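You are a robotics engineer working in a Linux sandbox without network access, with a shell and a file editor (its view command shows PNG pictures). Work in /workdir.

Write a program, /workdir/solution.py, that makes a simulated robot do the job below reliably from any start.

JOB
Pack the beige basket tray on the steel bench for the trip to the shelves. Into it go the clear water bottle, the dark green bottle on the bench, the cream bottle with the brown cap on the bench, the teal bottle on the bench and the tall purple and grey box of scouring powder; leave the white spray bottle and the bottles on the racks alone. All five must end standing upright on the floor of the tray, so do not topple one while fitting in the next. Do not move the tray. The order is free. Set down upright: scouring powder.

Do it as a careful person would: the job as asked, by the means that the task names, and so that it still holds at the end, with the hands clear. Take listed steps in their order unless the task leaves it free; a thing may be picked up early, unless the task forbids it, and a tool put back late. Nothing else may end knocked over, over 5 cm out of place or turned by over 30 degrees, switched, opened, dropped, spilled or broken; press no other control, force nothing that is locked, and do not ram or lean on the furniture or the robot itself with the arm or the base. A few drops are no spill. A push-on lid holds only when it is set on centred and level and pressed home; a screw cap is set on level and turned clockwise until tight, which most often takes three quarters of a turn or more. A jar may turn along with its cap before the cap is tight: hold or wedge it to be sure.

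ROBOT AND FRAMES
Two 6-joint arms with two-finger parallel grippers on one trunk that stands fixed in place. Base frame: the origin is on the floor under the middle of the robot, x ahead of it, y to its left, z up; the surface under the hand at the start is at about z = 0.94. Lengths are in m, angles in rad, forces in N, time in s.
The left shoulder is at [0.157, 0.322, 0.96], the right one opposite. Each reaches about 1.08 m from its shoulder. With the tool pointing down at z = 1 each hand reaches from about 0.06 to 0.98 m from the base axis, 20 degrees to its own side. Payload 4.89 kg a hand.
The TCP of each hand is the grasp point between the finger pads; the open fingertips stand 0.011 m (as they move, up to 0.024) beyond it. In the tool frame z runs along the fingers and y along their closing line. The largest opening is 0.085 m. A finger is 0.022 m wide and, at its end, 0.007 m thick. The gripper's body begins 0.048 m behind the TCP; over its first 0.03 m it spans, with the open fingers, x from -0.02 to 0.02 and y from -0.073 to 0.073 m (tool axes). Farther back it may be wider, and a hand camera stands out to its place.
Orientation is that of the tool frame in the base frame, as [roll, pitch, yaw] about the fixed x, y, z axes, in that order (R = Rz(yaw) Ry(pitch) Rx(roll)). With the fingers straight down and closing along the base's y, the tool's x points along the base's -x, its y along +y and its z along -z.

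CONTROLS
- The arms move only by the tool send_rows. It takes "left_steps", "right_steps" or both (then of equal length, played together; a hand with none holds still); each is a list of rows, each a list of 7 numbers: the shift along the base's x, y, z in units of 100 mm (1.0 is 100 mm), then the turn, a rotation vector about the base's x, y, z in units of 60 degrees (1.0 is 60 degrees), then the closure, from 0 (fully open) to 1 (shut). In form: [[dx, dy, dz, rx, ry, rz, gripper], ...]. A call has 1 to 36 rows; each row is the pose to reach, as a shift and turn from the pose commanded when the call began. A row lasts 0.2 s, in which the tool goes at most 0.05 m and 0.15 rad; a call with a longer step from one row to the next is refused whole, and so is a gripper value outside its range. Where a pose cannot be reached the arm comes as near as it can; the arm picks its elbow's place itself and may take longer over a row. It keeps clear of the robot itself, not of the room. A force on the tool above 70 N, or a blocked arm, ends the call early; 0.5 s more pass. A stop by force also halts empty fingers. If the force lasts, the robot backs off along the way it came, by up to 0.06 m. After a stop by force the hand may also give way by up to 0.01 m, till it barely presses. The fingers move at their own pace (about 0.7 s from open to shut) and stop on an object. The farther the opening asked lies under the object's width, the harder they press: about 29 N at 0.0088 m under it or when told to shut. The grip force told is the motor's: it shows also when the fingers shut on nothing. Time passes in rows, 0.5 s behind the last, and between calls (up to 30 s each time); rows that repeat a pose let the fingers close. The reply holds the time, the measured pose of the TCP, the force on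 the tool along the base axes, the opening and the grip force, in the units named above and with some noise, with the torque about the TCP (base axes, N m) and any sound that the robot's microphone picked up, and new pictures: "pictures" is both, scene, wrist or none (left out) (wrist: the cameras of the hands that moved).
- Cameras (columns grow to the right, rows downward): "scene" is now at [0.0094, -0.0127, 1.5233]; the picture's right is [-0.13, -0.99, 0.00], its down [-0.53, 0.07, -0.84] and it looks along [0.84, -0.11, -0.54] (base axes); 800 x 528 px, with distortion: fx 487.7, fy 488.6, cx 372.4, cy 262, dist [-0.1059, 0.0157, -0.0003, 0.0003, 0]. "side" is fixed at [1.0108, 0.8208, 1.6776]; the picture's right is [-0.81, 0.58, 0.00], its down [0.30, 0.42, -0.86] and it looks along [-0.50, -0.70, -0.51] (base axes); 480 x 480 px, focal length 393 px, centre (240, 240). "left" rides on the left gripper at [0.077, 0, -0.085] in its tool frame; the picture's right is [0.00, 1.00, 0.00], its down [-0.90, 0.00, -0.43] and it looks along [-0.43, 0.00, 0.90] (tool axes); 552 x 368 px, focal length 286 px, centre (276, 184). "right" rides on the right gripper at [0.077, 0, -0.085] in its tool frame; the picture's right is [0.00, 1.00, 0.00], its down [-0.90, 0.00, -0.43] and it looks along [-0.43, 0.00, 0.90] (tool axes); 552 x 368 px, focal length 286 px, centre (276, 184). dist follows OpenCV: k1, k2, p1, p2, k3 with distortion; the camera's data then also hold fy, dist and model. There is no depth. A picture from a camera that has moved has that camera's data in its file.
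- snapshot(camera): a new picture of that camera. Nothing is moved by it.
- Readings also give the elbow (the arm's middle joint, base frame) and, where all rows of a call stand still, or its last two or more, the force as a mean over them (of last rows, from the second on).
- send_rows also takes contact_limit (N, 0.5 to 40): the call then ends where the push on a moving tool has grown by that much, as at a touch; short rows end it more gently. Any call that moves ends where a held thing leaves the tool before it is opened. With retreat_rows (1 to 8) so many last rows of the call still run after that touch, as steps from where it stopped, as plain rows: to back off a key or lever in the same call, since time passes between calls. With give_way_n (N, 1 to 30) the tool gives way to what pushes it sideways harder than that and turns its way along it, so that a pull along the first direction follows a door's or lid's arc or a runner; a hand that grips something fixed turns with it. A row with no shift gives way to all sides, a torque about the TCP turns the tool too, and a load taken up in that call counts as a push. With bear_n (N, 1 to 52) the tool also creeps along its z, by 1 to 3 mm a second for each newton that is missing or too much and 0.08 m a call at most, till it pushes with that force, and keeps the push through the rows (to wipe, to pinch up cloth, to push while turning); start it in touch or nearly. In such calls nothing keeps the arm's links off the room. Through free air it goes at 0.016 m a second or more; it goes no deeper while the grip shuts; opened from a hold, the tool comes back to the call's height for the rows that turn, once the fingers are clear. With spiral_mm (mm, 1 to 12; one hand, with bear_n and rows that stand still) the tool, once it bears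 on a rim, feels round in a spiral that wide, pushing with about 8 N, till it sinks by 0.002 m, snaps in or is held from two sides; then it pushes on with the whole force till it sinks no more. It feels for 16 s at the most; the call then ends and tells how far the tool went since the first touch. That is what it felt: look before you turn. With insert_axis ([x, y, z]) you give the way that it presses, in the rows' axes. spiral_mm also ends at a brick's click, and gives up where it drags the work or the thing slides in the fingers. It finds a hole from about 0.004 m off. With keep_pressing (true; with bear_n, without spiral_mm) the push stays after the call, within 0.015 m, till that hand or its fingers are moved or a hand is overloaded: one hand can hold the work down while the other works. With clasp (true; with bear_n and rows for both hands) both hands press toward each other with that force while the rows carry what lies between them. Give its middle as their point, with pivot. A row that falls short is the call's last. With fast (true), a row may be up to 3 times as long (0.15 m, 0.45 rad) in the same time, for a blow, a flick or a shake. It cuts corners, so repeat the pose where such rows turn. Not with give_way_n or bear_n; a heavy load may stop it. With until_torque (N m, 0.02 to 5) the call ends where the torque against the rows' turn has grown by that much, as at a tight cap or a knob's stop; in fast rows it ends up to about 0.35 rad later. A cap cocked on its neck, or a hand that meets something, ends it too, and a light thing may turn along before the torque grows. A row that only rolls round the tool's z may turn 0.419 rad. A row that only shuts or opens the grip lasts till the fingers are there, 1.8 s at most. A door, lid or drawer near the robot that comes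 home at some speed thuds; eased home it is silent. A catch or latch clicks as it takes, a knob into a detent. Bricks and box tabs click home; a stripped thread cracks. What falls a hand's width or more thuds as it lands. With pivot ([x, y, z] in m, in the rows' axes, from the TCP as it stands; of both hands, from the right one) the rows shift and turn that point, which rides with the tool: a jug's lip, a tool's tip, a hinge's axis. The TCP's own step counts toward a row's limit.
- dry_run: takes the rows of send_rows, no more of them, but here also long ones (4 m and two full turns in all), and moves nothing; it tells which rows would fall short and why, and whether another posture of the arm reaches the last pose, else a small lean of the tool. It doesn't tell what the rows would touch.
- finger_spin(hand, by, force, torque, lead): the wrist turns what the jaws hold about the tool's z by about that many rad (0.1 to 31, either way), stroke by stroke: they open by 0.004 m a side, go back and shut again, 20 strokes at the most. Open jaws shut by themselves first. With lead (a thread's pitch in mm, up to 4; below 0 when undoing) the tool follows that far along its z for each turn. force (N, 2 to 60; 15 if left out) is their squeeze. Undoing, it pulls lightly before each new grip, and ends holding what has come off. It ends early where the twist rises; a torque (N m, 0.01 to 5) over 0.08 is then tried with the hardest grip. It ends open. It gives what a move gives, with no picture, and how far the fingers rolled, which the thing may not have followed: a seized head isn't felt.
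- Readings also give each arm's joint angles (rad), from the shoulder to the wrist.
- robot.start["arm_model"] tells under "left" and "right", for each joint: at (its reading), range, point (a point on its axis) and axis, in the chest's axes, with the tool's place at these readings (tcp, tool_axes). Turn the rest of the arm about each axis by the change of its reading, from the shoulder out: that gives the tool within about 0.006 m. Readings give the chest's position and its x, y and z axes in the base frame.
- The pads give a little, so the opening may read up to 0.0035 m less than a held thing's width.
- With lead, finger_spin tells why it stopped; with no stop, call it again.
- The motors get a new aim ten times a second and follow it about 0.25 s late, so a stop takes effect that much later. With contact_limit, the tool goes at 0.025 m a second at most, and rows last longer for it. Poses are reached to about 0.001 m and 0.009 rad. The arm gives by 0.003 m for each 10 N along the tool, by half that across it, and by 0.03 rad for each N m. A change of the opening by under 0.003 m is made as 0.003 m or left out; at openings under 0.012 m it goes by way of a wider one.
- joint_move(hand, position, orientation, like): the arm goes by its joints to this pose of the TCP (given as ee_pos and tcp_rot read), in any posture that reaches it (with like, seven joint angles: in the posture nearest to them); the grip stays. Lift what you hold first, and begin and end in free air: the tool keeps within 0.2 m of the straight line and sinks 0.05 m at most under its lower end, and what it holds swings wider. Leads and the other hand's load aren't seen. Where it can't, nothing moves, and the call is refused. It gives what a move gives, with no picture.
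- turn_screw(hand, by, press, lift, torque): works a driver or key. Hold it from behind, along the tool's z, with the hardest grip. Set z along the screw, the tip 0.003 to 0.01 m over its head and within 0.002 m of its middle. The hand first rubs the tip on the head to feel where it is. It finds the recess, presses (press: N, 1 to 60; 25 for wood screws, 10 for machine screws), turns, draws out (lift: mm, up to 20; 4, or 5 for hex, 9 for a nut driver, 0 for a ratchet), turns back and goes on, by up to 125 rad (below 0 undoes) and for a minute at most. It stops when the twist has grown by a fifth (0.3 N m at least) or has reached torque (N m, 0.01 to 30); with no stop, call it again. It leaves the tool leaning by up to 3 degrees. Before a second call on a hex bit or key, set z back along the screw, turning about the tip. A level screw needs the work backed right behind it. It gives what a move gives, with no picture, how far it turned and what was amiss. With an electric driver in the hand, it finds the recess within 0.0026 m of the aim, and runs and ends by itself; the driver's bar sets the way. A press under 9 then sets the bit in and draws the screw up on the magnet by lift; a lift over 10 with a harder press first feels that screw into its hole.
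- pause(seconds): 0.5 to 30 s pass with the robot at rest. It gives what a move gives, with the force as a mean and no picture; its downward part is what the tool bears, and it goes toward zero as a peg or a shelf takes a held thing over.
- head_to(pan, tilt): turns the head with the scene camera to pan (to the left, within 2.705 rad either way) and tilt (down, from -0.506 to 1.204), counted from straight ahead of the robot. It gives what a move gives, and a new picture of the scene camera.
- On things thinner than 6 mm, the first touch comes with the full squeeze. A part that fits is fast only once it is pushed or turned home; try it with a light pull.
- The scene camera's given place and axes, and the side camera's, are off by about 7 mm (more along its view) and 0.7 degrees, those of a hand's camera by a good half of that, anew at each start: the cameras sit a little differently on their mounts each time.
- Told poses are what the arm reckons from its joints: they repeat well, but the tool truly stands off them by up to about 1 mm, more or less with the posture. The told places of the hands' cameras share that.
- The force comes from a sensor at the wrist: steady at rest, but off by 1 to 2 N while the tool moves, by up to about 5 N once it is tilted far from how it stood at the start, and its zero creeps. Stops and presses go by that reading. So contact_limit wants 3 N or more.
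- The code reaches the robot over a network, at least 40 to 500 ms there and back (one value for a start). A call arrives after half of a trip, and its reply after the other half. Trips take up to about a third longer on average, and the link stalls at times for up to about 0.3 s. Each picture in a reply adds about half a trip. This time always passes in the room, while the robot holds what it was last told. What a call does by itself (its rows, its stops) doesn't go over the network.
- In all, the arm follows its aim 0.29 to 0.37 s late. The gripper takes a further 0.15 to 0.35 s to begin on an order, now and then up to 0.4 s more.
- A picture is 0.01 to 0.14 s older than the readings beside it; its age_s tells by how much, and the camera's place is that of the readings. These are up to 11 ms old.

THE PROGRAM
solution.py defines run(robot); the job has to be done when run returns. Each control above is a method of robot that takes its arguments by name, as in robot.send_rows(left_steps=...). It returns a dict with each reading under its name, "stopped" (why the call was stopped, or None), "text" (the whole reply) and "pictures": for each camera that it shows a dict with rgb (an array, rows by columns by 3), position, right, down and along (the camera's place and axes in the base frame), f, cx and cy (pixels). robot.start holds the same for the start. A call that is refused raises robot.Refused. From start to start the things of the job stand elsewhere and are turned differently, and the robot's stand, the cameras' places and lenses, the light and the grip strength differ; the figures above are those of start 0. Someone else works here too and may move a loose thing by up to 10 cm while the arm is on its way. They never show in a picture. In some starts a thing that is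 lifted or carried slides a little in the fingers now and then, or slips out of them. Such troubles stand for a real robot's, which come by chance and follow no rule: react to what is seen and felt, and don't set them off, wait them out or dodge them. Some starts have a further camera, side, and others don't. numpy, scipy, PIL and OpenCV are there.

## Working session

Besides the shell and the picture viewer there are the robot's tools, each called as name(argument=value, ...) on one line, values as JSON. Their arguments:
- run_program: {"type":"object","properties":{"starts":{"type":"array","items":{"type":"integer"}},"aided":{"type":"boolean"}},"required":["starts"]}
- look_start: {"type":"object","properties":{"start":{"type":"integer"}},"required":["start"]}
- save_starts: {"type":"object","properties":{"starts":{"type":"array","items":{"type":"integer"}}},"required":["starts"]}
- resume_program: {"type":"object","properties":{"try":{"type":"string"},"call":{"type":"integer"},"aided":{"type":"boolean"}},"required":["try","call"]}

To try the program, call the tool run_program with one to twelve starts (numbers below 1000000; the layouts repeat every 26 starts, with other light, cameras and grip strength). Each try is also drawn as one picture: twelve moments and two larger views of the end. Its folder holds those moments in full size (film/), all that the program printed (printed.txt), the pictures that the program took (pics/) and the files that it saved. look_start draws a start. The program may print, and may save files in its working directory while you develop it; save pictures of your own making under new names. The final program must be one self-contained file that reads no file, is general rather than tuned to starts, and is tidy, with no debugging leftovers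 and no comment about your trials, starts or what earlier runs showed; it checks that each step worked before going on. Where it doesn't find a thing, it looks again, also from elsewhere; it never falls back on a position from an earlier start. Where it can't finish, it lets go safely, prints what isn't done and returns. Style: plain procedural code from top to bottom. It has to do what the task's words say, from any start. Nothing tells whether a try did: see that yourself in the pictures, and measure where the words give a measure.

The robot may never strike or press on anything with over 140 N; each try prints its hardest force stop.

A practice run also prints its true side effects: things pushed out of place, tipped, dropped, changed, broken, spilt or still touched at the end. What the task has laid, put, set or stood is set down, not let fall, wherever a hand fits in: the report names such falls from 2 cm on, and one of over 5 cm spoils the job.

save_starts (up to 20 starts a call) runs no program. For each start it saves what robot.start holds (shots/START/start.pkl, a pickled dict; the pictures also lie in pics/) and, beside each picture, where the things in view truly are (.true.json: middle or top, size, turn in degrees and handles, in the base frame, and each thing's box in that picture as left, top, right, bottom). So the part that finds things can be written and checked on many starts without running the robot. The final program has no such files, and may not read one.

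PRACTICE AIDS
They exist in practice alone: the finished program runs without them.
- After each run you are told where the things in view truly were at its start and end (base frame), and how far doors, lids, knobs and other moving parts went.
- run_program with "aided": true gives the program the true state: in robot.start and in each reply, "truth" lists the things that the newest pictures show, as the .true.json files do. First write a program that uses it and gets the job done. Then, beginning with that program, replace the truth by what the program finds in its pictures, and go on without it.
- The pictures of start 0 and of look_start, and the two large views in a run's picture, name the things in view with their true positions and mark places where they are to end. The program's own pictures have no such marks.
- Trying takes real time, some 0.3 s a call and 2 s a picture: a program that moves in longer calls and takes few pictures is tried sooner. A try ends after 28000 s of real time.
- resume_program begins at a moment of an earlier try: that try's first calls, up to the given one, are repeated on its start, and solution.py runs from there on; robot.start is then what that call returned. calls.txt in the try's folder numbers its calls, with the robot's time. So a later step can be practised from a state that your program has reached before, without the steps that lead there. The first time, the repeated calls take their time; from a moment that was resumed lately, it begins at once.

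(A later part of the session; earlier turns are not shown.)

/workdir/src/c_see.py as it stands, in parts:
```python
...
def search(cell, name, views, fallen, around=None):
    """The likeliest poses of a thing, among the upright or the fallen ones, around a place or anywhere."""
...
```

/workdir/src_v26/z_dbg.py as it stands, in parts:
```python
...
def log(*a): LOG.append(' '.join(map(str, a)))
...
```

run_program(starts=[224,225,226,227,228,229,230,231,232,233,234,235])

```text
start 224: the program ran to its end; ended at 255 s after 106 calls; force stops 0; side effects: none; picture: runs/026_start224/film.png
truly, at the start (base frame, m): scouring powder box middle [0.844, 0.432, 1.04], turned -98.0 degrees; beige tray top [0.5, -0.046, 0.943], turned -1.0 degrees; tile cleaner bottle middle [0.796, -0.025, 1.051], turned 7.0 degrees; toilet cleaner bottle middle [0.775, -0.203, 1.051], turned -34.0 degrees; floor cleaner bottle middle [0.607, -0.284, 1.051], turned 150.0 degrees; water bottle middle [0.627, 0.489, 1.046], turned -69.0 degrees; bottle cap middle [0.607, -0.284, 1.156], turned 150.0 degrees; basket tray middle [0.5, -0.046, 0.978], turned -1.0 degrees; lid middle [0.627, 0.489, 1.15], turned -69.0 degrees; bottle cap middle [0.775, -0.203, 1.156], turned -34.0 degrees; bottle cap middle [0.796, -0.025, 1.156], turned 7.0 degrees
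truly, at the end (base frame, m): scouring powder box middle [0.409, 0.019, 1.043], turned -92.0 degrees; beige tray top [0.5, -0.046, 0.943], turned -1.0 degrees; tile cleaner bottle middle [0.613, -0.019, 1.054], turned 84.0 degrees; toilet cleaner bottle middle [0.554, -0.115, 1.054], turned -22.0 degrees; floor cleaner bottle middle [0.41, -0.112, 1.054], turned 147.0 degrees; water bottle middle [0.514, 0.021, 1.049], turned -95.0 degrees
truly, parts that move: price checker switch turns from 8 (shut) to -8 (open) degrees: 8 at the start, 8 to 8 on the way, 8 at the end; print key slides from 0 (shut) to 3 (open) mm: -0 at the start, -0 to -0 on the way, -0 at the end; printer switch turns from 8 (shut) to -8 (open) degrees: 8 at the start, 8 to 8 on the way, 8 at the end; top drawer unit drawer slides from 0 (shut) to 465 (open) mm: 0 at the start, 0 to 0 on the way, 0 at the end; printer lid turns from 0 (shut) to 100 (open) degrees: -0 at the start, -0 to -0 on the way, -0 at the end
All five things stand upright in the tray.
cpu 80s moves 5 slips 0

start 225: the program ran to its end; ended at 275 s after 106 calls; force stops 0; side effects: none; picture: runs/026_start225/film.png
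truly, at the start (base frame, m): scouring powder box middle [0.952, 0.285, 1.04], turned 107.0 degrees; beige tray top [0.623, -0.053, 0.943], turned 178.0 degrees; tile cleaner bottle middle [0.932, -0.113, 1.051], turned 12.0 degrees; toilet cleaner bottle middle [0.908, -0.344, 1.051], turned 137.0 degrees; floor cleaner bottle middle [0.492, -0.5, 1.051], turned -49.0 degrees; water bottle middle [0.572, 0.487, 1.046], turned 118.0 degrees; bottle cap middle [0.492, -0.5, 1.156], turned -49.0 degrees; lid middle [0.572, 0.487, 1.15], turned 118.0 degrees; basket tray middle [0.623, -0.053, 0.978], turned 178.0 degrees; bottle cap middle [0.908, -0.344, 1.156], turned 137.0 degrees
truly, at the end (base frame, m): scouring powder box middle [0.637, 0.006, 1.043], turned 86.0 degrees; beige tray top [0.623, -0.053, 0.943], turned 178.0 degrees; tile cleaner bottle middle [0.729, -0.072, 1.054], turned 84.0 degrees; toilet cleaner bottle middle [0.626, -0.123, 1.054], turned 151.0 degrees; floor cleaner bottle middle [0.515, -0.108, 1.054], turned -92.0 degrees; water bottle middle [0.525, 0.018, 1.049], turned 118.0 degrees
truly, parts that move: print key slides from 0 (shut) to 3 (open) mm: -0 at the start, -0 to -0 on the way, -0 at the end; printer switch turns from 8 (shut) to -8 (open) degrees: 8 at the start, 8 to 8 on the way, 8 at the end; price checker switch turns from 8 (shut) to -8 (open) degrees: 8 at the start, 8 to 8 on the way, 8 at the end; printer lid turns from 0 (shut) to 100 (open) degrees: -0 at the start, -0 to -0 on the way, -0 at the end; kitchen scale tare button slides from 0 (shut) to 2 (open) mm: -0 at the start, -0 to -0 on the way, -0 at the end; top drawer unit drawer slides from 0 (shut) to 465 (open) mm: 0 at the start, 0 to 0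 on the way, 0 at the end
All five things stand upright in the tray.
cpu 81s moves 5 slips 0

start 226: the program ran to its end; ended at 284 s after 106 calls; force stops 0; side effects: none; picture: runs/026_start226/film.png
truly, at the start (base frame, m): scouring powder box middle [0.619, 0.227, 1.04], turned -105.0 degrees; beige tray top [0.489, -0.059, 0.943], turned 95.0 degrees; tile cleaner bottle middle [0.785, -0.139, 1.051], turned -120.0 degrees; toilet cleaner bottle middle [0.91, -0.514, 1.051], turned 20.0 degrees; floor cleaner bottle middle [0.477, -0.349, 1.051], turned 30.0 degrees; water bottle middle [0.483, 0.36, 1.046], turned 42.0 degrees; bottle cap middle [0.477, -0.349, 1.156], turned 30.0 degrees; lid middle [0.483, 0.36, 1.15], turned 42.0 degrees; basket tray middle [0.489, -0.059, 0.978], turned 95.0 degrees; bottle cap middle [0.785, -0.139, 1.156], turned -120.0 degrees
truly, at the end (base frame, m): scouring powder box middle [0.543, 0.038, 1.043], turned -177.0 degrees; beige tray top [0.489, -0.059, 0.943], turned 95.0 degrees; tile cleaner bottle middle [0.539, -0.064, 1.054], turned 175.0 degrees; toilet cleaner bottle middle [0.553, -0.159, 1.054], turned 1.0 degrees; floor cleaner bottle middle [0.429, -0.153, 1.054], turned 86.0 degrees; water bottle middle [0.415, 0.029, 1.049], turned 39.0 degrees; bottle cap middle [0.429, -0.153, 1.159], turned 86.0 degrees
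truly, parts that move: price checker switch turns from 8 (shut) to -8 (open) degrees: 8 at the start, 8 to 8 on the way, 8 at the end; print key slides from 0 (shut) to 3 (open) mm: -0 at the start, -0 to -0 on the way, -0 at the end; printer switch turns from 8 (shut) to -8 (open) degrees: 8 at the start, 8 to 8 on the way, 8 at the end; top drawer unit drawer slides from 0 (shut) to 465 (open) mm: 0 at the start, 0 to 0 on the way, 0 at the end; printer lid turns from 0 (shut) to 100 (open) degrees: -0 at the start, -0 to -0 on the way, -0 at the end
All five things stand upright in the tray.
cpu 81s moves 5 slips 0

start 227: the program ran to its end; ended at 270 s after 106 calls; force stops 0; side effects: none; picture: runs/026_start227/film.png
truly, at the start (base frame, m): scouring powder box middle [0.605, 0.477, 1.04], turned -171.0 degrees; beige tray top [0.591, 0.019, 0.943], turned -167.0 degrees; tile cleaner bottle middle [0.885, -0.133, 1.051], turned -39.0 degrees; toilet cleaner bottle middle [0.468, -0.275, 1.051], turned 112.0 degrees; floor cleaner bottle middle [0.661, -0.447, 1.051], turned 167.0 degrees; water bottle middle [0.521, 0.286, 1.046], turned -28.0 degrees; bottle cap middle [0.468, -0.275, 1.156], turned 112.0 degrees; lid middle [0.521, 0.286, 1.15], turned -28.0 degrees; bottle cap middle [0.661, -0.447, 1.156], turned 167.0 degrees; basket tray middle [0.591, 0.019, 0.978], turned -167.0 degrees
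truly, at the end (base frame, m): scouring powder box middle [0.613, 0.082, 1.043], turned -172.0 degrees; beige tray top [0.591, 0.019, 0.943], turned -167.0 degrees; tile cleaner bottle middle [0.708, -0.004, 1.054], turned -75.0 degrees; toilet cleaner bottle middle [0.505, -0.058, 1.054], turned 90.0 degrees; floor cleaner bottle middle [0.611, -0.039, 1.054], turned 133.0 degrees; water bottle middle [0.486, 0.063, 1.049], turned -31.0 degrees
truly, parts that move: print key slides from 0 (shut) to 3 (open) mm: -0 at the start, -0 to -0 on the way, -0 at the end; printer switch turns from 8 (shut) to -8 (open) degrees: 8 at the start, 8 to 8 on the way, 8 at the end; price checker switch turns from 8 (shut) to -8 (open) degrees: 8 at the start, 8 to 8 on the way, 8 at the end; printer lid turns from 0 (shut) to 100 (open) degrees: -0 at the start, -0 to -0 on the way, -0 at the end; top drawer unit drawer slides from 0 (shut) to 465 (open) mm: 0 at the start, 0 to 0 on the way, 0 at the end
All five things stand upright in the tray.
cpu 81s moves 5 slips 0

start 228: the program ran to its end; ended at 278 s after 106 calls; force stops 0; side effects: none; picture: runs/026_start228/film.png
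truly, at the start (base frame, m): scouring powder box middle [0.577, 0.327, 1.04], turned 57.0 degrees; beige tray top [0.586, 0.055, 0.943], turned 5.0 degrees; tile cleaner bottle middle [0.916, -0.056, 1.051], turned 52.0 degrees; toilet cleaner bottle middle [0.767, -0.271, 1.051], turned -53.0 degrees; floor cleaner bottle middle [0.46, -0.513, 1.051], turned -35.0 degrees; water bottle middle [0.442, 0.38, 1.046], turned -168.0 degrees; lid middle [0.442, 0.38, 1.15], turned -168.0 degrees; basket tray middle [0.586, 0.055, 0.978], turned 5.0 degrees; bottle cap middle [0.46, -0.513, 1.156], turned -35.0 degrees; bottle cap middle [0.767, -0.271, 1.156], turned -53.0 degrees
truly, at the end (base frame, m): scouring powder box middle [0.613, 0.116, 1.043], turned 72.0 degrees; beige tray top [0.586, 0.055, 0.943], turned 5.0 degrees; tile cleaner bottle middle [0.695, 0.014, 1.054], turned 94.0 degrees; toilet cleaner bottle middle [0.588, 0.001, 1.054], turned -55.0 degrees; floor cleaner bottle middle [0.489, -0.01, 1.054], turned -75.0 degrees; water bottle middle [0.487, 0.113, 1.049], turned -172.0 degrees
truly, parts that move: price checker switch turns from 8 (shut) to -8 (open) degrees: 8 at the start, 8 to 8 on the way, 8 at the end; print key slides from 0 (shut) to 3 (open) mm: -0 at the start, -0 to -0 on the way, -0 at the end; printer switch turns from 8 (shut) to -8 (open) degrees: 8 at the start, 8 to 8 on the way, 8 at the end; printer lid turns from 0 (shut) to 100 (open) degrees: -0 at the start, -0 to -0 on the way, -0 at the end; top drawer unit drawer slides from 0 (shut) to 465 (open) mm: 0 at the start, 0 to 0 on the way, 0 at the end
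All five things stand upright in the tray.
cpu 76s moves 5 slips 0

start 229: the program ran to its end; ended at 269 s after 106 calls; force stops 0; side effects: none; picture: runs/026_start229/film.png
truly, at the start (base frame, m): scouring powder box middle [0.741, 0.319, 1.04], turned -119.0 degrees; beige tray top [0.602, -0.15, 0.943], turned -76.0 degrees; tile cleaner bottle middle [0.897, 0.04, 1.051], turned -36.0 degrees; toilet cleaner bottle middle [0.856, -0.383, 1.051], turned 151.0 degrees; floor cleaner bottle middle [0.444, -0.445, 1.051], turned 110.0 degrees; water bottle middle [0.568, 0.22, 1.046], turned 99.0 degrees; bottle cap middle [0.444, -0.445, 1.156], turned 110.0 degrees; basket tray middle [0.602, -0.15, 0.978], turned -76.0 degrees; bottle cap middle [0.856, -0.383, 1.156], turned 151.0 degrees; lid middle [0.568, 0.22, 1.15], turned 99.0 degrees
truly, at the end (base frame, m): scouring powder box middle [0.641, -0.049, 1.043], turned -168.0 degrees; beige tray top [0.602, -0.15, 0.943], turned -76.0 degrees; tile cleaner bottle middle [0.653, -0.157, 1.054], turned 22.0 degrees; toilet cleaner bottle middle [0.677, -0.243, 1.054], turned -165.0 degrees; floor cleaner bottle middle [0.556, -0.249, 1.054], turned 104.0 degrees; water bottle middle [0.514, -0.071, 1.049], turned 99.0 degrees; bottle cap middle [0.556, -0.249, 1.159], turned 104.0 degrees
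truly, parts that move: price checker switch turns from 8 (shut) to -8 (open) degrees: 8 at the start, 8 to 8 on the way, 8 at the end; print key slides from 0 (shut) to 3 (open) mm: -0 at the start, -0 to -0 on the way, -0 at the end; kitchen scale tare button slides from 0 (shut) to 2 (open) mm: -0 at the start, -0 to -0 on the way, -0 at the end; top drawer unit drawer slides from 0 (shut) to 465 (open) mm: 0 at the start, 0 to 0 on the way, 0 at the end; printer switch turns from 8 (shut) to -8 (open) degrees: 8 at the start, 8 to 8 on the way, 8 at the end; printer lid turns from 0 (shut) to 100 (open) degrees: -0 at the start, -0 to -0 on the way, -0 at the end
All five things stand upright in the tray.
cpu 80s moves 5 slips 0

start 230: the program ran to its end; ended at 291 s after 113 calls; force stops 0; side effects: none; picture: runs/026_start230/film.png
truly, at the start (base frame, m): scouring powder box middle [0.877, 0.283, 1.04], turned -85.0 degrees; beige tray top [0.606, 0.006, 0.943], turned 7.0 degrees; tile cleaner bottle middle [0.952, 0.051, 1.051], turned 180.0 degrees; toilet cleaner bottle middle [0.812, -0.499, 1.051], turned -64.0 degrees; floor cleaner bottle middle [0.666, -0.488, 1.051], turned -62.0 degrees; water bottle middle [0.737, 0.365, 1.046], turned -60.0 degrees; bottle cap middle [0.666, -0.488, 1.156], turned -62.0 degrees; basket tray middle [0.606, 0.006, 0.978], turned 7.0 degrees; bottle cap middle [0.812, -0.499, 1.156], turned -64.0 degrees; lid middle [0.737, 0.365, 1.15], turned -60.0 degrees
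truly, at the end (base frame, m): scouring powder box middle [0.659, 0.072, 1.043], turned -78.0 degrees; beige tray top [0.606, 0.006, 0.943], turned 7.0 degrees; tile cleaner bottle middle [0.715, -0.03, 1.054], turned 94.0 degrees; toilet cleaner bottle middle [0.608, -0.047, 1.054], turned -66.0 degrees; floor cleaner bottle middle [0.511, -0.065, 1.054], turned -75.0 degrees; water bottle middle [0.503, 0.059, 1.049], turned -58.0 degrees
truly, parts that move: price checker switch turns from 8 (shut) to -8 (open) degrees: 8 at the start, 8 to 8 on the way, 8 at the end; print key slides from 0 (shut) to 3 (open) mm: -0 at the start, -0 to -0 on the way, -0 at the end; printer switch turns from 8 (shut) to -8 (open) degrees: 8 at the start, 8 to 8 on the way, 8 at the end; kitchen scale tare button slides from 0 (shut) to 2 (open) mm: -0 at the start, -0 to -0 on the way, -0 at the end; top drawer unit drawer slides from 0 (shut) to 465 (open) mm: 0 at the start, 0 to 0 on the way, 0 at the end
All five things stand upright in the tray.
cpu 85s moves 5 slips 0

start 231: the program ran to its end; ended at 270 s after 106 calls; force stops 0; side effects: none; picture: runs/026_start231/film.png
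truly, at the start (base frame, m): scouring powder box middle [0.91, 0.406, 1.04], turned -27.0 degrees; beige tray top [0.541, 0.106, 0.943], turned 63.0 degrees; tile cleaner bottle middle [0.861, -0.115, 1.051], turned -5.0 degrees; toilet cleaner bottle middle [0.651, -0.248, 1.051], turned -170.0 degrees; floor cleaner bottle middle [0.515, -0.437, 1.051], turned 20.0 degrees; water bottle middle [0.42, 0.487, 1.046], turned 31.0 degrees; lid middle [0.42, 0.487, 1.15], turned 31.0 degrees; bottle cap middle [0.651, -0.248, 1.156], turned -170.0 degrees; bottle cap middle [0.515, -0.437, 1.156], turned 20.0 degrees; basket tray middle [0.541, 0.106, 0.978], turned 63.0 degrees; bottle cap middle [0.861, -0.115, 1.156], turned -5.0 degrees
truly, at the end (base frame, m): scouring powder box middle [0.641, 0.16, 1.043], turned -119.0 degrees; beige tray top [0.541, 0.106, 0.943], turned 63.0 degrees; tile cleaner bottle middle [0.568, 0.081, 1.054], turned -30.0 degrees; toilet cleaner bottle middle [0.545, -0.012, 1.054], turned 140.0 degrees; floor cleaner bottle middle [0.437, 0.062, 1.054], turned 74.0 degrees; water bottle middle [0.531, 0.217, 1.049], turned 27.0 degrees; lid middle [0.531, 0.217, 1.153], turned 27.0 degrees
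truly, parts that move: printer switch turns from 8 (shut) to -8 (open) degrees: 8 at the start, 8 to 8 on the way, 8 at the end; print key slides from 0 (shut) to 3 (open) mm: -0 at the start, -0 to -0 on the way, -0 at the end; printer lid turns from 0 (shut) to 100 (open) degrees: -0 at the start, -0 to -0 on the way, -0 at the end; price checker switch turns from 8 (shut) to -8 (open) degrees: 8 at the start, 8 to 8 on the way, 8 at the end; kitchen scale tare button slides from 0 (shut) to 2 (open) mm: -0 at the start, -0 to -0 on the way, -0 at the end
All five things stand upright in the tray.
cpu 83s moves 5 slips 0

start 232: the program ran to its end; ended at 261 s after 106 calls; force stops 0; side effects: none; picture: runs/026_start232/film.png
truly, at the start (base frame, m): scouring powder box middle [0.659, 0.314, 1.04], turned 131.0 degrees; beige tray top [0.616, 0.02, 0.943], turned -70.0 degrees; tile cleaner bottle middle [0.949, 0.001, 1.051], turned -170.0 degrees; toilet cleaner bottle middle [0.889, -0.404, 1.051], turned 63.0 degrees; floor cleaner bottle middle [0.617, -0.359, 1.051], turned 81.0 degrees; water bottle middle [0.556, 0.503, 1.046], turned -146.0 degrees; lid middle [0.556, 0.503, 1.15], turned -146.0 degrees; basket tray middle [0.616, 0.02, 0.978], turned -70.0 degrees; bottle cap middle [0.617, -0.359, 1.156], turned 81.0 degrees
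truly, at the end (base frame, m): scouring powder box middle [0.643, 0.126, 1.043], turned 109.0 degrees; beige tray top [0.616, 0.02, 0.943], turned -70.0 degrees; tile cleaner bottle middle [0.663, 0.021, 1.054], turned -172.0 degrees; toilet cleaner bottle middle [0.703, -0.063, 1.054], turned 18.0 degrees; floor cleaner bottle middle [0.58, -0.084, 1.054], turned 97.0 degrees; water bottle middle [0.521, 0.086, 1.049], turned -147.0 degrees
truly, parts that move: price checker switch turns from 8 (shut) to -8 (open) degrees: 8 at the start, 8 to 8 on the way, 8 at the end; print key slides from 0 (shut) to 3 (open) mm: -0 at the start, -0 to -0 on the way, -0 at the end; printer switch turns from 8 (shut) to -8 (open) degrees: 8 at the start, 8 to 8 on the way, 8 at the end; printer lid turns from 0 (shut) to 100 (open) degrees: -0 at the start, -0 to -0 on the way, -0 at the end; top drawer unit drawer slides from 0 (shut) to 465 (open) mm: 0 at the start, 0 to 0 on the way, 0 at the end
All five things stand upright in the tray.
cpu 80s moves 5 slips 0

start 233: the program ran to its end; ended at 533 s after 219 calls; force stops 0; side effects: none; picture: runs/026_start233/film.png
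truly, at the start (base frame, m): scouring powder box middle [0.766, 0.321, 1.04], turned -134.0 degrees; beige tray top [0.605, 0.027, 0.943], turned -73.0 degrees; tile cleaner bottle middle [0.939, 0.039, 1.051], turned -72.0 degrees; toilet cleaner bottle middle [0.545, -0.483, 1.051], turned -39.0 degrees; floor cleaner bottle middle [0.421, -0.37, 1.051], turned 54.0 degrees; water bottle middle [0.58, 0.345, 1.046], turned 179.0 degrees; bottle cap middle [0.421, -0.37, 1.156], turned 54.0 degrees; bottle cap middle [0.545, -0.483, 1.156], turned -39.0 degrees; lid middle [0.58, 0.345, 1.15], turned 179.0 degrees; basket tray middle [0.605, 0.027, 0.978], turned -73.0 degrees
truly, at the end (base frame, m): scouring powder box middle [0.632, 0.13, 1.043], turned -162.0 degrees; beige tray top [0.605, 0.027, 0.943], turned -73.0 degrees; tile cleaner bottle middle [0.659, 0.031, 1.054], turned 178.0 degrees; toilet cleaner bottle middle [0.545, -0.028, 1.054], turned -71.0 degrees; floor cleaner bottle middle [0.657, -0.072, 1.054], turned 15.0 degrees; water bottle middle [0.507, 0.102, 1.049], turned 176.0 degrees
truly, parts that move: price checker switch turns from 8 (shut) to -8 (open) degrees: 8 at the start, 8 to 8 on the way, 8 at the end; print key slides from 0 (shut) to 3 (open) mm: -0 at the start, -0 to -0 on the way, -0 at the end; printer switch turns from 8 (shut) to -8 (open) degrees: 8 at the start, 8 to 8 on the way, 8 at the end; kitchen scale tare button slides from 0 (shut) to 2 (open) mm: -0 at the start, -0 to -0 on the way, -0 at the end; top drawer unit drawer slides from 0 (shut) to 465 (open) mm: 0 at the start, 0 to 0 on the way, 0 at the end
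All five things stand upright in the tray.
cpu 186s moves 9 slips 3 FOUND:box FOUND:box FOUND:box FOUND:teal

start 234: the program ran to its end; ended at 270 s after 106 calls; force stops 0; side effects: none; picture: runs/026_start234/film.png
truly, at the start (base frame, m): scouring powder box middle [0.866, 0.297, 1.04], turned 0.0 degrees; beige tray top [0.744, -0.136, 0.943], turned 51.0 degrees; tile cleaner bottle middle [0.829, 0.18, 1.051], turned 173.0 degrees; toilet cleaner bottle middle [0.77, -0.48, 1.051], turned 158.0 degrees; floor cleaner bottle middle [0.559, -0.566, 1.051], turned -171.0 degrees; water bottle middle [0.473, 0.282, 1.046], turned 2.0 degrees; bottle cap middle [0.559, -0.566, 1.156], turned -171.0 degrees; bottle cap middle [0.77, -0.48, 1.156], turned 158.0 degrees; lid middle [0.473, 0.282, 1.15], turned 2.0 degrees; basket tray middle [0.744, -0.136, 0.978], turned 51.0 degrees
truly, at the end (base frame, m): scouring powder box middle [0.752, -0.023, 1.043], turned -39.0 degrees; beige tray top [0.744, -0.136, 0.943], turned 51.0 degrees; tile cleaner bottle middle [0.846, -0.084, 1.054], turned 146.0 degrees; toilet cleaner bottle middle [0.791, -0.179, 1.054], turned -95.0 degrees; floor cleaner bottle middle [0.715, -0.248, 1.054], turned 139.0 degrees; water bottle middle [0.661, -0.136, 1.049], turned -21.0 degrees
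truly, parts that move: price checker switch turns from 8 (shut) to -8 (open) degrees: 8 at the start, 8 to 8 on the way, 8 at the end; print key slides from 0 (shut) to 3 (open) mm: -0 at the start, -0 to -0 on the way, -0 at the end; printer switch turns from 8 (shut) to -8 (open) degrees: 8 at the start, 8 to 8 on the way, 8 at the end; printer lid turns from 0 (shut) to 100 (open) degrees: -0 at the start, -0 to -0 on the way, -0 at the end; kitchen scale tare button slides from 0 (shut) to 2 (open) mm: -0 at the start, -0 to -0 on the way, -0 at the end; top drawer unit drawer slides from 0 (shut) to 465 (open) mm: 0 at the start, 0 to 0 on the way, 0 at the end
All five things stand upright in the tray.
cpu 85s moves 5 slips 0 LOST:teal

start 235: the program ran to its end; ended at 280 s after 106 calls; force stops 0; side effects: none; picture: runs/026_start235/film.png
truly, at the start (base frame, m): scouring powder box middle [0.74, 0.391, 1.04], turned -65.0 degrees; beige tray top [0.541, -0.099, 0.943], turned -49.0 degrees; tile cleaner bottle middle [0.933, 0.081, 1.051], turned 82.0 degrees; toilet cleaner bottle middle [0.915, -0.434, 1.051], turned -109.0 degrees; floor cleaner bottle middle [0.498, -0.427, 1.051], turned -135.0 degrees; water bottle middle [0.47, 0.336, 1.046], turned -127.0 degrees; lid middle [0.47, 0.336, 1.15], turned -127.0 degrees; bottle cap middle [0.498, -0.427, 1.156], turned -135.0 degrees; basket tray middle [0.541, -0.099, 0.978], turned -49.0 degrees
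truly, at the end (base frame, m): scouring powder box middle [0.546, -0.013, 1.043], turned -51.0 degrees; beige tray top [0.541, -0.099, 0.943], turned -49.0 degrees; tile cleaner bottle middle [0.644, -0.103, 1.054], turned 136.0 degrees; toilet cleaner bottle middle [0.589, -0.198, 1.054], turned -134.0 degrees; floor cleaner bottle middle [0.497, -0.15, 1.054], turned -96.0 degrees; water bottle middle [0.425, -0.07, 1.049], turned -131.0 degrees; bottle cap middle [0.589, -0.198, 1.159], turned -134.0 degrees; bottle cap middle [0.497, -0.15, 1.159], turned -96.0 degrees
truly, parts that move: price checker switch turns from 8 (shut) to -8 (open) degrees: 8 at the start, 8 to 8 on the way, 8 at the end; print key slides from 0 (shut) to 3 (open) mm: -0 at the start, -0 to -0 on the way, -0 at the end; kitchen scale tare button slides from 0 (shut) to 2 (open) mm: -0 at the start, -0 to -0 on the way, -0 at the end; top drawer unit drawer slides from 0 (shut) to 465 (open) mm: 0 at the start, 0 to 0 on the way, 0 at the end; printer switch turns from 8 (shut) to -8 (open) degrees: 8 at the start, 8 to 8 on the way, 8 at the end; printer lid turns from 0 (shut) to 100 (open) degrees: -0 at the start, -0 to -0 on the way, -0 at the end
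All five things stand upright in the tray.
cpu 86s moves 5 slips 0
```

```bash
cd /workdir && grep -E "^MOVE|handled|DROP|FOUND|MOVED|LOST|NUDGED|left the tool" runs/026_start233/log.txt | cut -c1-190; echo; grep -B8 -A6 LOST runs/026_start234/log.txt | cut -c1-190
```

```text
MOVE cream left c5.5 [0.93  0.034 1.161 0.087 1.   ] [0.658 0.023 0.011 0.    0.    0.003] 1.0
  handled cream True
MOVE box left c1.5 [ 0.766  0.317  1.107 -0.771  0.   ] [0.638 0.129 0.294 0.    0.    0.003] 0.0
  handled box False
   FOUND box [0.766 0.317 0.814 0.    0.    0.   ]
MOVE box left c3.5 [0.766 0.317 1.107 0.814 0.   ] [0.636 0.13  0.305 0.    0.    0.003] 0.0
    t=247.9 left n=13 [0.768 0.323 1.176] [  0   0 -36  -4   4] w=0.0628 F=[-0.8, -1.5, -0.4] STOP stopped in row 9 (left hand): the held thing left the tool; the commanded p
  handled box False
   FOUND box [0.768 0.315 0.785 0.    0.    0.   ]
MOVE box left c3.4 [0.768 0.315 1.107 0.785 0.   ] [0.636 0.131 0.32  0.    0.    0.003] 0.0
    t=293.1 left n=13 [0.769 0.32  1.176] [  0   0 -36   0   2] w=0.034 F=[-1.1, -1.4, -0.1] STOP stopped in row 9 (left hand): the held thing left the tool; the commanded p
  handled box False
   FOUND box [0.77  0.312 0.782 0.    0.    0.   ]
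MOVE box left c3.5 [0.77  0.312 1.107 0.782 0.   ] [0.636 0.13  0.312 0.    0.    0.003] 0.0
  handled box True
MOVE teal right c1.5 [ 0.54  -0.485  1.165 -0.134  0.3  ] [ 0.546 -0.027 -1.266  0.     0.     0.003] 0.3
    t=383.2 right n=13 [ 0.541 -0.483  1.228] [  0   0 -43   3   0] w=0.0 F=[-0.3, -0.4, -0.8] STOP stopped in row 8 (right hand): the held thing left the tool; the commanded 
  handled teal False
   FOUND teal [ 0.542 -0.484  2.527  0.     0.     0.   ]
MOVE teal right c1.5 [ 0.539 -0.483  1.165 -0.131  0.3  ] [ 0.546 -0.027  1.868  0.     0.     0.003] 0.3
  handled teal True
MOVE green right c1.9 [ 0.417 -0.37   1.165 -0.112  0.3  ] [ 0.655 -0.069  0.305  0.     0.     0.003] 0.3
  handled green True
MOVE water left c1.2 [ 0.577  0.342  1.156 -0.15   0.3  ] [ 0.51   0.101 -0.607  0.     0.     0.003] 0.3
  handled water True

    shown teal q0.27/0.35 top 0.00
   locate teal False [ 0.764 -0.144  0.79   0.     0.     0.   ] -6
    shown teal q-0.21/0.60 top 0.00
   locate teal False [ 0.925 -0.139  3.95   0.     0.     0.   ] 3
    shown teal q0.54/0.09 top 0.00
   locate teal True [ 0.796 -0.066  4.56   1.913  3.877  0.   ] -5
   locate teal True [ 0.764 -0.243  1.881  0.67   2.231  0.   ] -0
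   locate teal True [ 0.756 -0.179  1.188  0.514  1.388  0.   ] 2
   LOST teal
    t=254.3 right n=25 [ 0.659 -0.138  1.261] [0 0 1 2 0] w=0.0313 F=[0.1, 0.5, -2.9] 
  look ['right', 'scene'] tray q0.83/0.45 cream q0.69/0.50 box q0.77/0.96 teal q0.76/0.96 green q0.64/1.00
    t=261.3 right n=25 [ 0.659 -0.137  1.16 ] [ 0  1 11  4  0] w=0.0313 F=[0.1, -0.1, -1.1] STOP stopped in row 24 (right hand): the force on the tool changed by as much as
  handled water True
    t=263.5 right n=0 [ 0.659 -0.137  1.16 ]  w=0.0601 F=[0.0, 0.2, 1.2] 
    t=266.4 right n=11 [ 0.637 -0.154  1.259] [-1 -1  0 -2 -1] w=0.0601 F=[0.4, 0.0, 0.6] 
```

View /workdir/runs/026_start233/film.png

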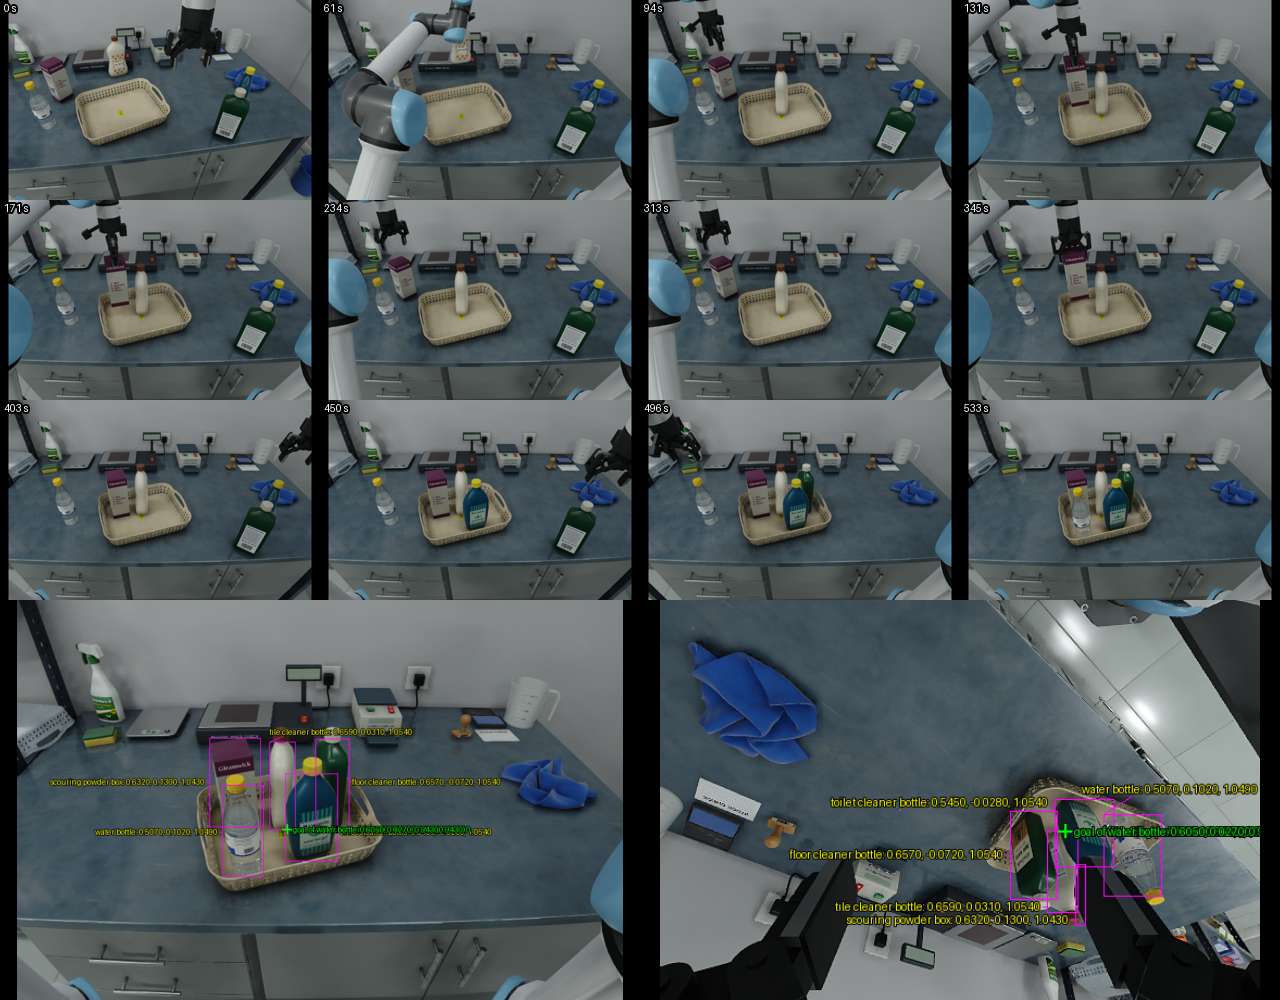

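```bash
cd /workdir && awk '/^MOVE box/{n++} n==1' runs/026_start233/log.txt | cut -c1-220 | head -70
```

```text
MOVE box left c1.5 [ 0.766  0.317  1.107 -0.771  0.   ] [0.638 0.129 0.294 0.    0.    0.003] 0.0
    t=94.0 left n=14 [0.766 0.317 1.212] [ 0  0  0 -2 -2] w=0.0851 F=[0.4, -0.3, 0.0] 
  look ['left', 'scene'] tray q0.87/0.91 cream q0.54/1.00 box q0.82/1.00 teal q0.85/0.23 green q0.84/0.87 water q0.75/0.63
    shown box q0.86/1.00 top 0.97
   refit box [  1.   4. -11.   0.   0.   0.]
    t=97.9 left n=3 [0.766 0.321 1.212] [ 0  0  0  0 -2] w=0.0851 F=[-0.1, -0.5, 0.7] 
    t=103.3 left n=23 [0.767 0.321 1.107] [ 0  0  0  0 -2] w=0.0851 F=[-0.3, -0.7, 0.3] 
  at grip [ 0 0.96289986 ]
    t=105.8 left n=0 [0.766 0.321 1.108]  w=0.0757 F=[0.1, -0.9, 2.5] 
    t=109.2 left n=13 [0.767 0.321 1.211] [ 0  0 -1  0  0] w=0.0747 F=[0.5, -1.0, -7.5] 
  look ['left', 'scene'] tray q0.88/0.91 cream q0.54/1.00 teal q0.85/0.24 green q0.84/0.87 water q0.74/0.64
    t=114.6 left n=14 [0.638 0.129 1.212] [0 0 0 3 5] w=0.0747 F=[-0.3, -0.5, -7.0] 
  look ['left', 'scene'] tray q0.68/0.87 cream q0.48/1.00 teal q0.87/0.23 green q0.84/0.87 water q0.84/1.00
    t=120.0 left n=25 [0.638 0.129 1.147] [ 0  0 47 -6 -2] w=0.0747 F=[-2.0, -0.9, -4.1] STOP stopped in row 17 (left hand): the force on the tool changed by as much as 
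    t=121.3 left n=12 [0.638 0.129 1.146] [ 0  0 47 -4 -2] w=0.0747 F=[0.3, -1.4, -6.4] STOP stopped in row 3 (left hand): the force on the tool changed by as much as w
    t=123.9 left n=9 [0.638 0.129 1.212] [0 0 0 1 2] w=0.0747 F=[-0.4, -0.9, -8.5] 
  look ['left', 'scene'] tray q0.67/0.87 cream q0.48/1.00 teal q0.87/0.23 green q0.84/0.87 water q0.84/1.00
    shown tray q0.68/0.87 top 0.79
   refit tray [-1.  2. 19.  0.  0.  0.]
    t=130.7 left n=3 [0.638 0.129 1.212] [0 0 0 1 2] w=0.0747 F=[-0.5, -0.9, -8.7] 
  look ['left', 'scene'] tray q0.68/0.87 cream q0.48/1.00 teal q0.87/0.23 green q0.84/0.87 water q0.84/1.00
    t=133.9 left n=3 [0.636 0.128 1.212] [ 0  0  0 -3 -6] w=0.0747 F=[-0.1, -0.8, -7.8] 
  look ['left', 'scene'] tray q0.68/0.87 cream q0.48/1.00 teal q0.87/0.23 green q0.84/0.87 water q0.84/1.00
    t=139.4 left n=25 [0.636 0.128 1.147] [ 0  0 47 -3 -4] w=0.0747 F=[-0.5, -1.2, -7.0] STOP stopped in row 17 (left hand): the force on the tool changed by as much as 
    t=140.7 left n=12 [0.636 0.128 1.147] [ 0  0 47 -3 -4] w=0.0747 F=[-0.2, -0.8, -5.3] STOP stopped in row 3 (left hand): the force on the tool changed by as much as w
    t=143.3 left n=9 [0.636 0.128 1.211] [ 0  0 -1  3  0] w=0.0747 F=[-0.1, -0.4, -7.5] 
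  look ['left', 'scene'] tray q0.68/0.87 cream q0.48/1.00 teal q0.87/0.23 green q0.84/0.87 water q0.84/1.00
    shown tray q0.68/0.87 top 0.79
   refit tray [-1.  0.  2.  0.  0.  0.]
    t=150.6 left n=3 [0.636 0.128 1.212] [0 0 0 3 0] w=0.0747 F=[-0.5, -0.1, -7.8] 
  look ['left', 'scene'] tray q0.67/0.87 cream q0.48/1.00 teal q0.87/0.23 green q0.84/0.87 water q0.84/1.00
    t=153.6 left n=3 [0.636 0.128 1.212] [ 0  0  0 -1  3] w=0.0747 F=[0.0, -0.8, -7.8] 
  look ['left', 'scene'] tray q0.68/0.87 cream q0.48/1.00 teal q0.87/0.23 green q0.84/0.87 water q0.84/1.00
    t=159.1 left n=25 [0.636 0.127 1.147] [ 0  0 47 -1  2] w=0.0747 F=[-0.7, -0.9, -5.8] STOP stopped in row 17 (left hand): the force on the tool changed by as much as 
    t=160.3 left n=12 [0.636 0.127 1.147] [ 0  0 47 -1  2] w=0.0747 F=[-0.7, -0.6, -5.4] STOP stopped in row 3 (left hand): the force on the tool changed by as much as w
    t=162.9 left n=9 [0.636 0.128 1.212] [ 0  0  0 -1  2] w=0.0747 F=[0.3, -1.3, -8.0] 
  look ['left', 'scene'] tray q0.67/0.87 cream q0.48/1.00 teal q0.87/0.23 green q0.84/0.87 water q0.84/1.00
    shown tray q0.68/0.87 top 0.79
   refit tray [ 1. -0. -1.  0.  0.  0.]
    t=170.6 left n=3 [0.636 0.128 1.212] [ 0  0  0 -1  0] w=0.0747 F=[-0.7, -1.3, -8.4] 
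  look ['left', 'scene'] tray q0.68/0.87 cream q0.48/1.00 teal q0.87/0.23 green q0.84/0.87 water q0.84/1.00
    t=173.6 left n=3 [0.636 0.127 1.212] [0 0 0 3 0] w=0.0747 F=[-0.3, -0.5, -8.9] 
  look ['left', 'scene'] tray q0.68/0.87 cream q0.48/1.00 teal q0.87/0.23 green q0.84/0.87 water q0.84/1.00
    t=179.1 left n=25 [0.636 0.127 1.146] [ 0  0 46  1  2] w=0.0747 F=[-0.6, -1.4, -7.2] STOP stopped in row 17 (left hand): the force on the tool changed by as much as 
    t=180.4 left n=12 [0.636 0.127 1.146] [ 0  0 47  1  0] w=0.0747 F=[-0.9, -0.7, -6.3] STOP stopped in row 3 (left hand): the force on the tool changed by as much as w
    t=183.0 left n=9 [0.636 0.127 1.212] [ 0  0  0  3 -2] w=0.0747 F=[0.1, -0.7, -8.1] 
  look ['left', 'scene'] tray q0.68/0.87 cream q0.48/1.00 teal q0.87/0.23 green q0.84/0.87 water q0.84/1.00
    shown tray q0.68/0.87 top 0.79
   refit tray [ 0. -0. -3.  0.  0.  0.]
  handled box False
    t=190.6 left n=0 [0.636 0.127 1.212]  w=0.0747 F=[-0.2, -0.6, -7.9] 
    t=197.2 left n=29 [0.638 0.129 1.191] [ 0  0  1 -8 -3] w=0.0747 F=[-1.1, -0.8, -7.6] 
    t=203.6 left n=28 [0.766 0.32  1.143] [-1 -1 14  1 12] w=0.0747 F=[-2.3, -2.0, 19.8] 
    t=204.8 left n=12 [0.766 0.32  1.14 ] [ 0  0 43  0 -7] w=0.0747 F=[-0.5, -1.2, -7.9] STOP stopped in row 3 (left hand): the force on the tool changed by as much as w
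    t=206.2 left n=11 [0.766 0.321 1.14 ] [ 1  1 43 -2 -2] w=0.0747 F=[-0.9, -1.1, -5.5] STOP stopped in row 4 (left hand): the force on the tool changed by as much as w
    t=208.4 left n=0 [0.766 0.321 1.14 ]  w=0.0851 F=[-0.3, -0.8, 0.1] 
    t=211.4 left n=11 [0.766 0.321 1.245] [ 0 -1  0  0  0] w=0.0851 F=[0.4, -1.1, -0.5] 
    t=215.1 left n=14 [0.4  0.5  1.42] [0 0 0 6 2] w=0.0851 F=[0.1, -1.4, 0.5] 
  look ['scene', 'left', 'right'] tray q0.86/0.91 cream q0.60/1.00 teal q0.83/1.00 green q0.76/1.00 water q0.82/1.00
   locate box False [0.766 0.317 0.814 0.    0.    0.   ] 206
    shown box q0.84/1.00 top 0.95
    shown box q0.00/0.00 top 0.00
   locate box False [0.766 0.317 0.812 0.    0.    0.   ] 206
   locate box False [0.766 0.317 0.813 0.    0.    0.   ] 206
   locate box True [ 0.765  0.317  2.366 -0.002  2.432  0.   ] 206
   locate box True [0.764 0.317 2.365 0.02  2.955 0.   ] 207
   locate box True [ 0.765  0.317  0.814 -0.021  0.044  0.   ] 207
   FOUND box [0.766 0.317 0.814 0.    0.    0.   ]
```

```bash
cd /workdir && cat > dev/t_above.py <<'EOF'
import glob, re
rows = []
for f in sorted(glob.glob('runs/0*/log.txt')):
    L = open(f).read().split('\n')
    name = None
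    for i, l in enumerate(L):
        if l.startswith('MOVE'): name = l.split()[1]; start = i; lying = False
        if l.startswith('  handled'):
            seg = [x for x in L[start:i] if x.strip().startswith('t=')]
            if not seg: continue
            m = re.search(r'\] \[\s*(-?\d+)\s+(-?\d+)\s+(-?\d+)', seg[-1])
            if m and 'left the tool' not in seg[-1]:
                a = int(m.group(3)) - 10
                rows.append((f.split('/')[1], name, a, l.split()[-1]))
print(len(rows))
for r in rows:
    if abs(r[2]) > 5: print(r)
EOF
python3 dev/t_above.py
```

```text
452
('008_start0', 'cream', -10, '0.003]')
('008_start0', 'box', -10, '0.003]')
('008_start0', 'teal', -10, '0.003]')
('008_start0', 'green', -10, '0.003]')
('008_start0', 'water', -10, '0.003]')
('009_start1', 'cream', -10, '3.000e-03]')
('009_start1', 'box', -10, '0.003]')
('009_start1', 'teal', -10, '0.003]')
('009_start1', 'green', -10, '0.003]')
('009_start1', 'water', -10, '0.003]')
('009_start2', 'cream', -10, '0.003]')
('009_start2', 'box', -10, '0.003]')
('009_start2', 'teal', -10, '0.003]')
('009_start2', 'green', -10, '0.003]')
('009_start2', 'water', -10, '0.003]')
('009_start59', 'cream', -10, '0.003]')
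('009_start59', 'box', -9, '3.000e-03]')
('009_start59', 'teal', -10, '0.003]')
('009_start59', 'green', -10, '0.003]')
('009_start59', 'water', -10, '0.003]')
('009_start7', 'cream', -10, '0.003]')
('009_start7', 'box', -10, '0.003]')
('009_start7', 'teal', -10, '0.003]')
('009_start7', 'green', -10, '0.003]')
('009_start7', 'water', -10, '0.003]')
('009_start8', 'cream', -10, '0.003]')
('009_start8', 'box', -10, '0.003]')
('009_start8', 'teal', -11, '3.000e-03]')
('009_start8', 'green', -10, '3.000e-03]')
('009_start8', 'water', -10, '0.003]')
('009_start9', 'cream', -10, '0.003]')
('009_start9', 'box', -9, '0.003]')
('009_start9', 'teal', -10, '0.003]')
('009_start9', 'green', -10, '0.003]')
('009_start9', 'water', -10, '0.003]')
('010_start107', 'cream', -10, '0.003]')
('010_start107', 'box', -10, '0.003]')
('010_start107', 'teal', -10, '0.003]')
('010_start107', 'green', -10, '0.003]')
('010_start107', 'water', -10, '0.003]')
('010_start108', 'cream', -11, '0.003]')
('010_start108', 'box', -10, '0.003]')
('010_start108', 'teal', -10, '0.003]')
('010_start108', 'green', -9, '3.000e-03]')
('010_start108', 'water', -10, '0.003]')
('010_start109', 'cream', -10, '0.003]')
('010_start109', 'box', -10, '0.003]')
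('010_start109', 'teal', -10, '0.003]')
('010_start109', 'green', -10, '0.003]')
('010_start109', 'water', -10, '0.003]')
('010_start110', 'cream', -10, '0.003]')
('010_start110', 'box', -10, '0.003]')
('010_start110', 'teal', -10, '0.003]')
('010_start110', 'green', -10, '0.003]')
('010_start110', 'water', -10, '0.003]')
('010_start114', 'cream', -10, '0.003]')
('010_start114', 'box', -10, '0.003]')
('010_start114', 'teal', -10, '0.003]')
('010_start114', 'green', -10, '0.003]')
('010_start114', 'water', -10, '0.003]')
('010_start115', 'cream', -10, '0.003]')
('010_start115', 'box', -10, '0.003]')
('010_start115', 'teal', -11, '3.000e-03]')
('010_start115', 'green', -10, '0.003]')
('010_start115', 'water', -10, '0.003]')
('010_start116', 'cream', -10, '3.000e-03]')
('010_start116', 'box', -10, '0.003]')
('010_start116', 'cream', -10, '0.003]')
('010_start116', 'teal', -10, '0.003]')
('010_start116', 'green', -10, '0.003]')
('010_start116', 'water', -10, '0.003]')
('010_start117', 'cream', -10, '3.000e-03]')
('010_start117', 'box', -11, '0.003]')
('010_start117', 'teal', -10, '0.003]')
('010_start117', 'green', -10, '0.003]')
('010_start117', 'water', -10, '0.003]')
('010_start118', 'cream', -10, '0.003]')
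('010_start118', 'box', -10, '3.000e-03]')
('010_start118', 'teal', -10, '3.000e-03]')
('010_start118', 'green', -10, '3.000e-03]')
('010_start118', 'water', -10, '0.003]')
('010_start119', 'cream', -10, '3.000e-03]')
('010_start119', 'box', -10, '0.003]')
('010_start119', 'teal', -10, '0.003]')
('010_start119', 'green', -10, '3.000e-03]')
('010_start119', 'water', -10, '0.003]')
('010_start120', 'cream', -10, '0.003]')
('010_start120', 'box', -9, '0.003]')
('010_start120', 'teal', -10, '3.000e-03]')
('010_start120', 'green', -10, '0.003]')
('010_start120', 'water', -10, '0.003]')
('010_start121', 'cream', -10, '0.003]')
('010_start121', 'box', -10, '0.003]')
('010_start121', 'box', -10, '0.003]')
('010_start121', 'teal', -10, '0.003]')
('010_start121', 'green', -11, '0.003]')
('010_start121', 'water', -10, '0.003]')
('011_start130', 'cream', -10, '0.003]')
('011_start130', 'box', -10, '0.003]')
('011_start131', 'cream', -10, '0.003]')
('011_start131', 'box', -10, '0.003]')
('011_start131', 'teal', -10, '0.003]')
('011_start131', 'green', -10, ']')
('011_start131', 'green', -11, '0.003]')
('011_start131', 'water', -10, ']')
('011_start131', 'water', -10, '0.003]')
('011_start132', 'cream', -10, '0.003]')
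('011_start132', 'box', -10, '0.003]')
('011_start132', 'green', -10, '0.003]')
('011_start132', 'teal', -11, ']')
('011_start132', 'water', -10, '0.003]')
('011_start133', 'cream', -10, '0.003]')
('011_start133', 'box', -9, '0.003]')
('011_start134', 'box', -10, '0.003]')
('011_start134', 'teal', -9, '0.003]')
('011_start134', 'green', -10, '0.003]')
('011_start134', 'water', -11, '0.003]')
('011_start135', 'cream', -10, '0.003]')
('011_start135', 'box', -10, '0.003]')
('011_start135', 'green', -10, ']')
('011_start135', 'green', -10, '0.003]')
('011_start135', 'water', -10, '0.003]')
('019_start203', 'box', 6, 'True')
('020_start219', 'box', 9, 'True')
('020_start222', 'box', 12, 'True')
('020_start223', 'box', 10, 'True')
('026_start230', 'box', 28, 'True')
('026_start233', 'box', -10, 'False')
```

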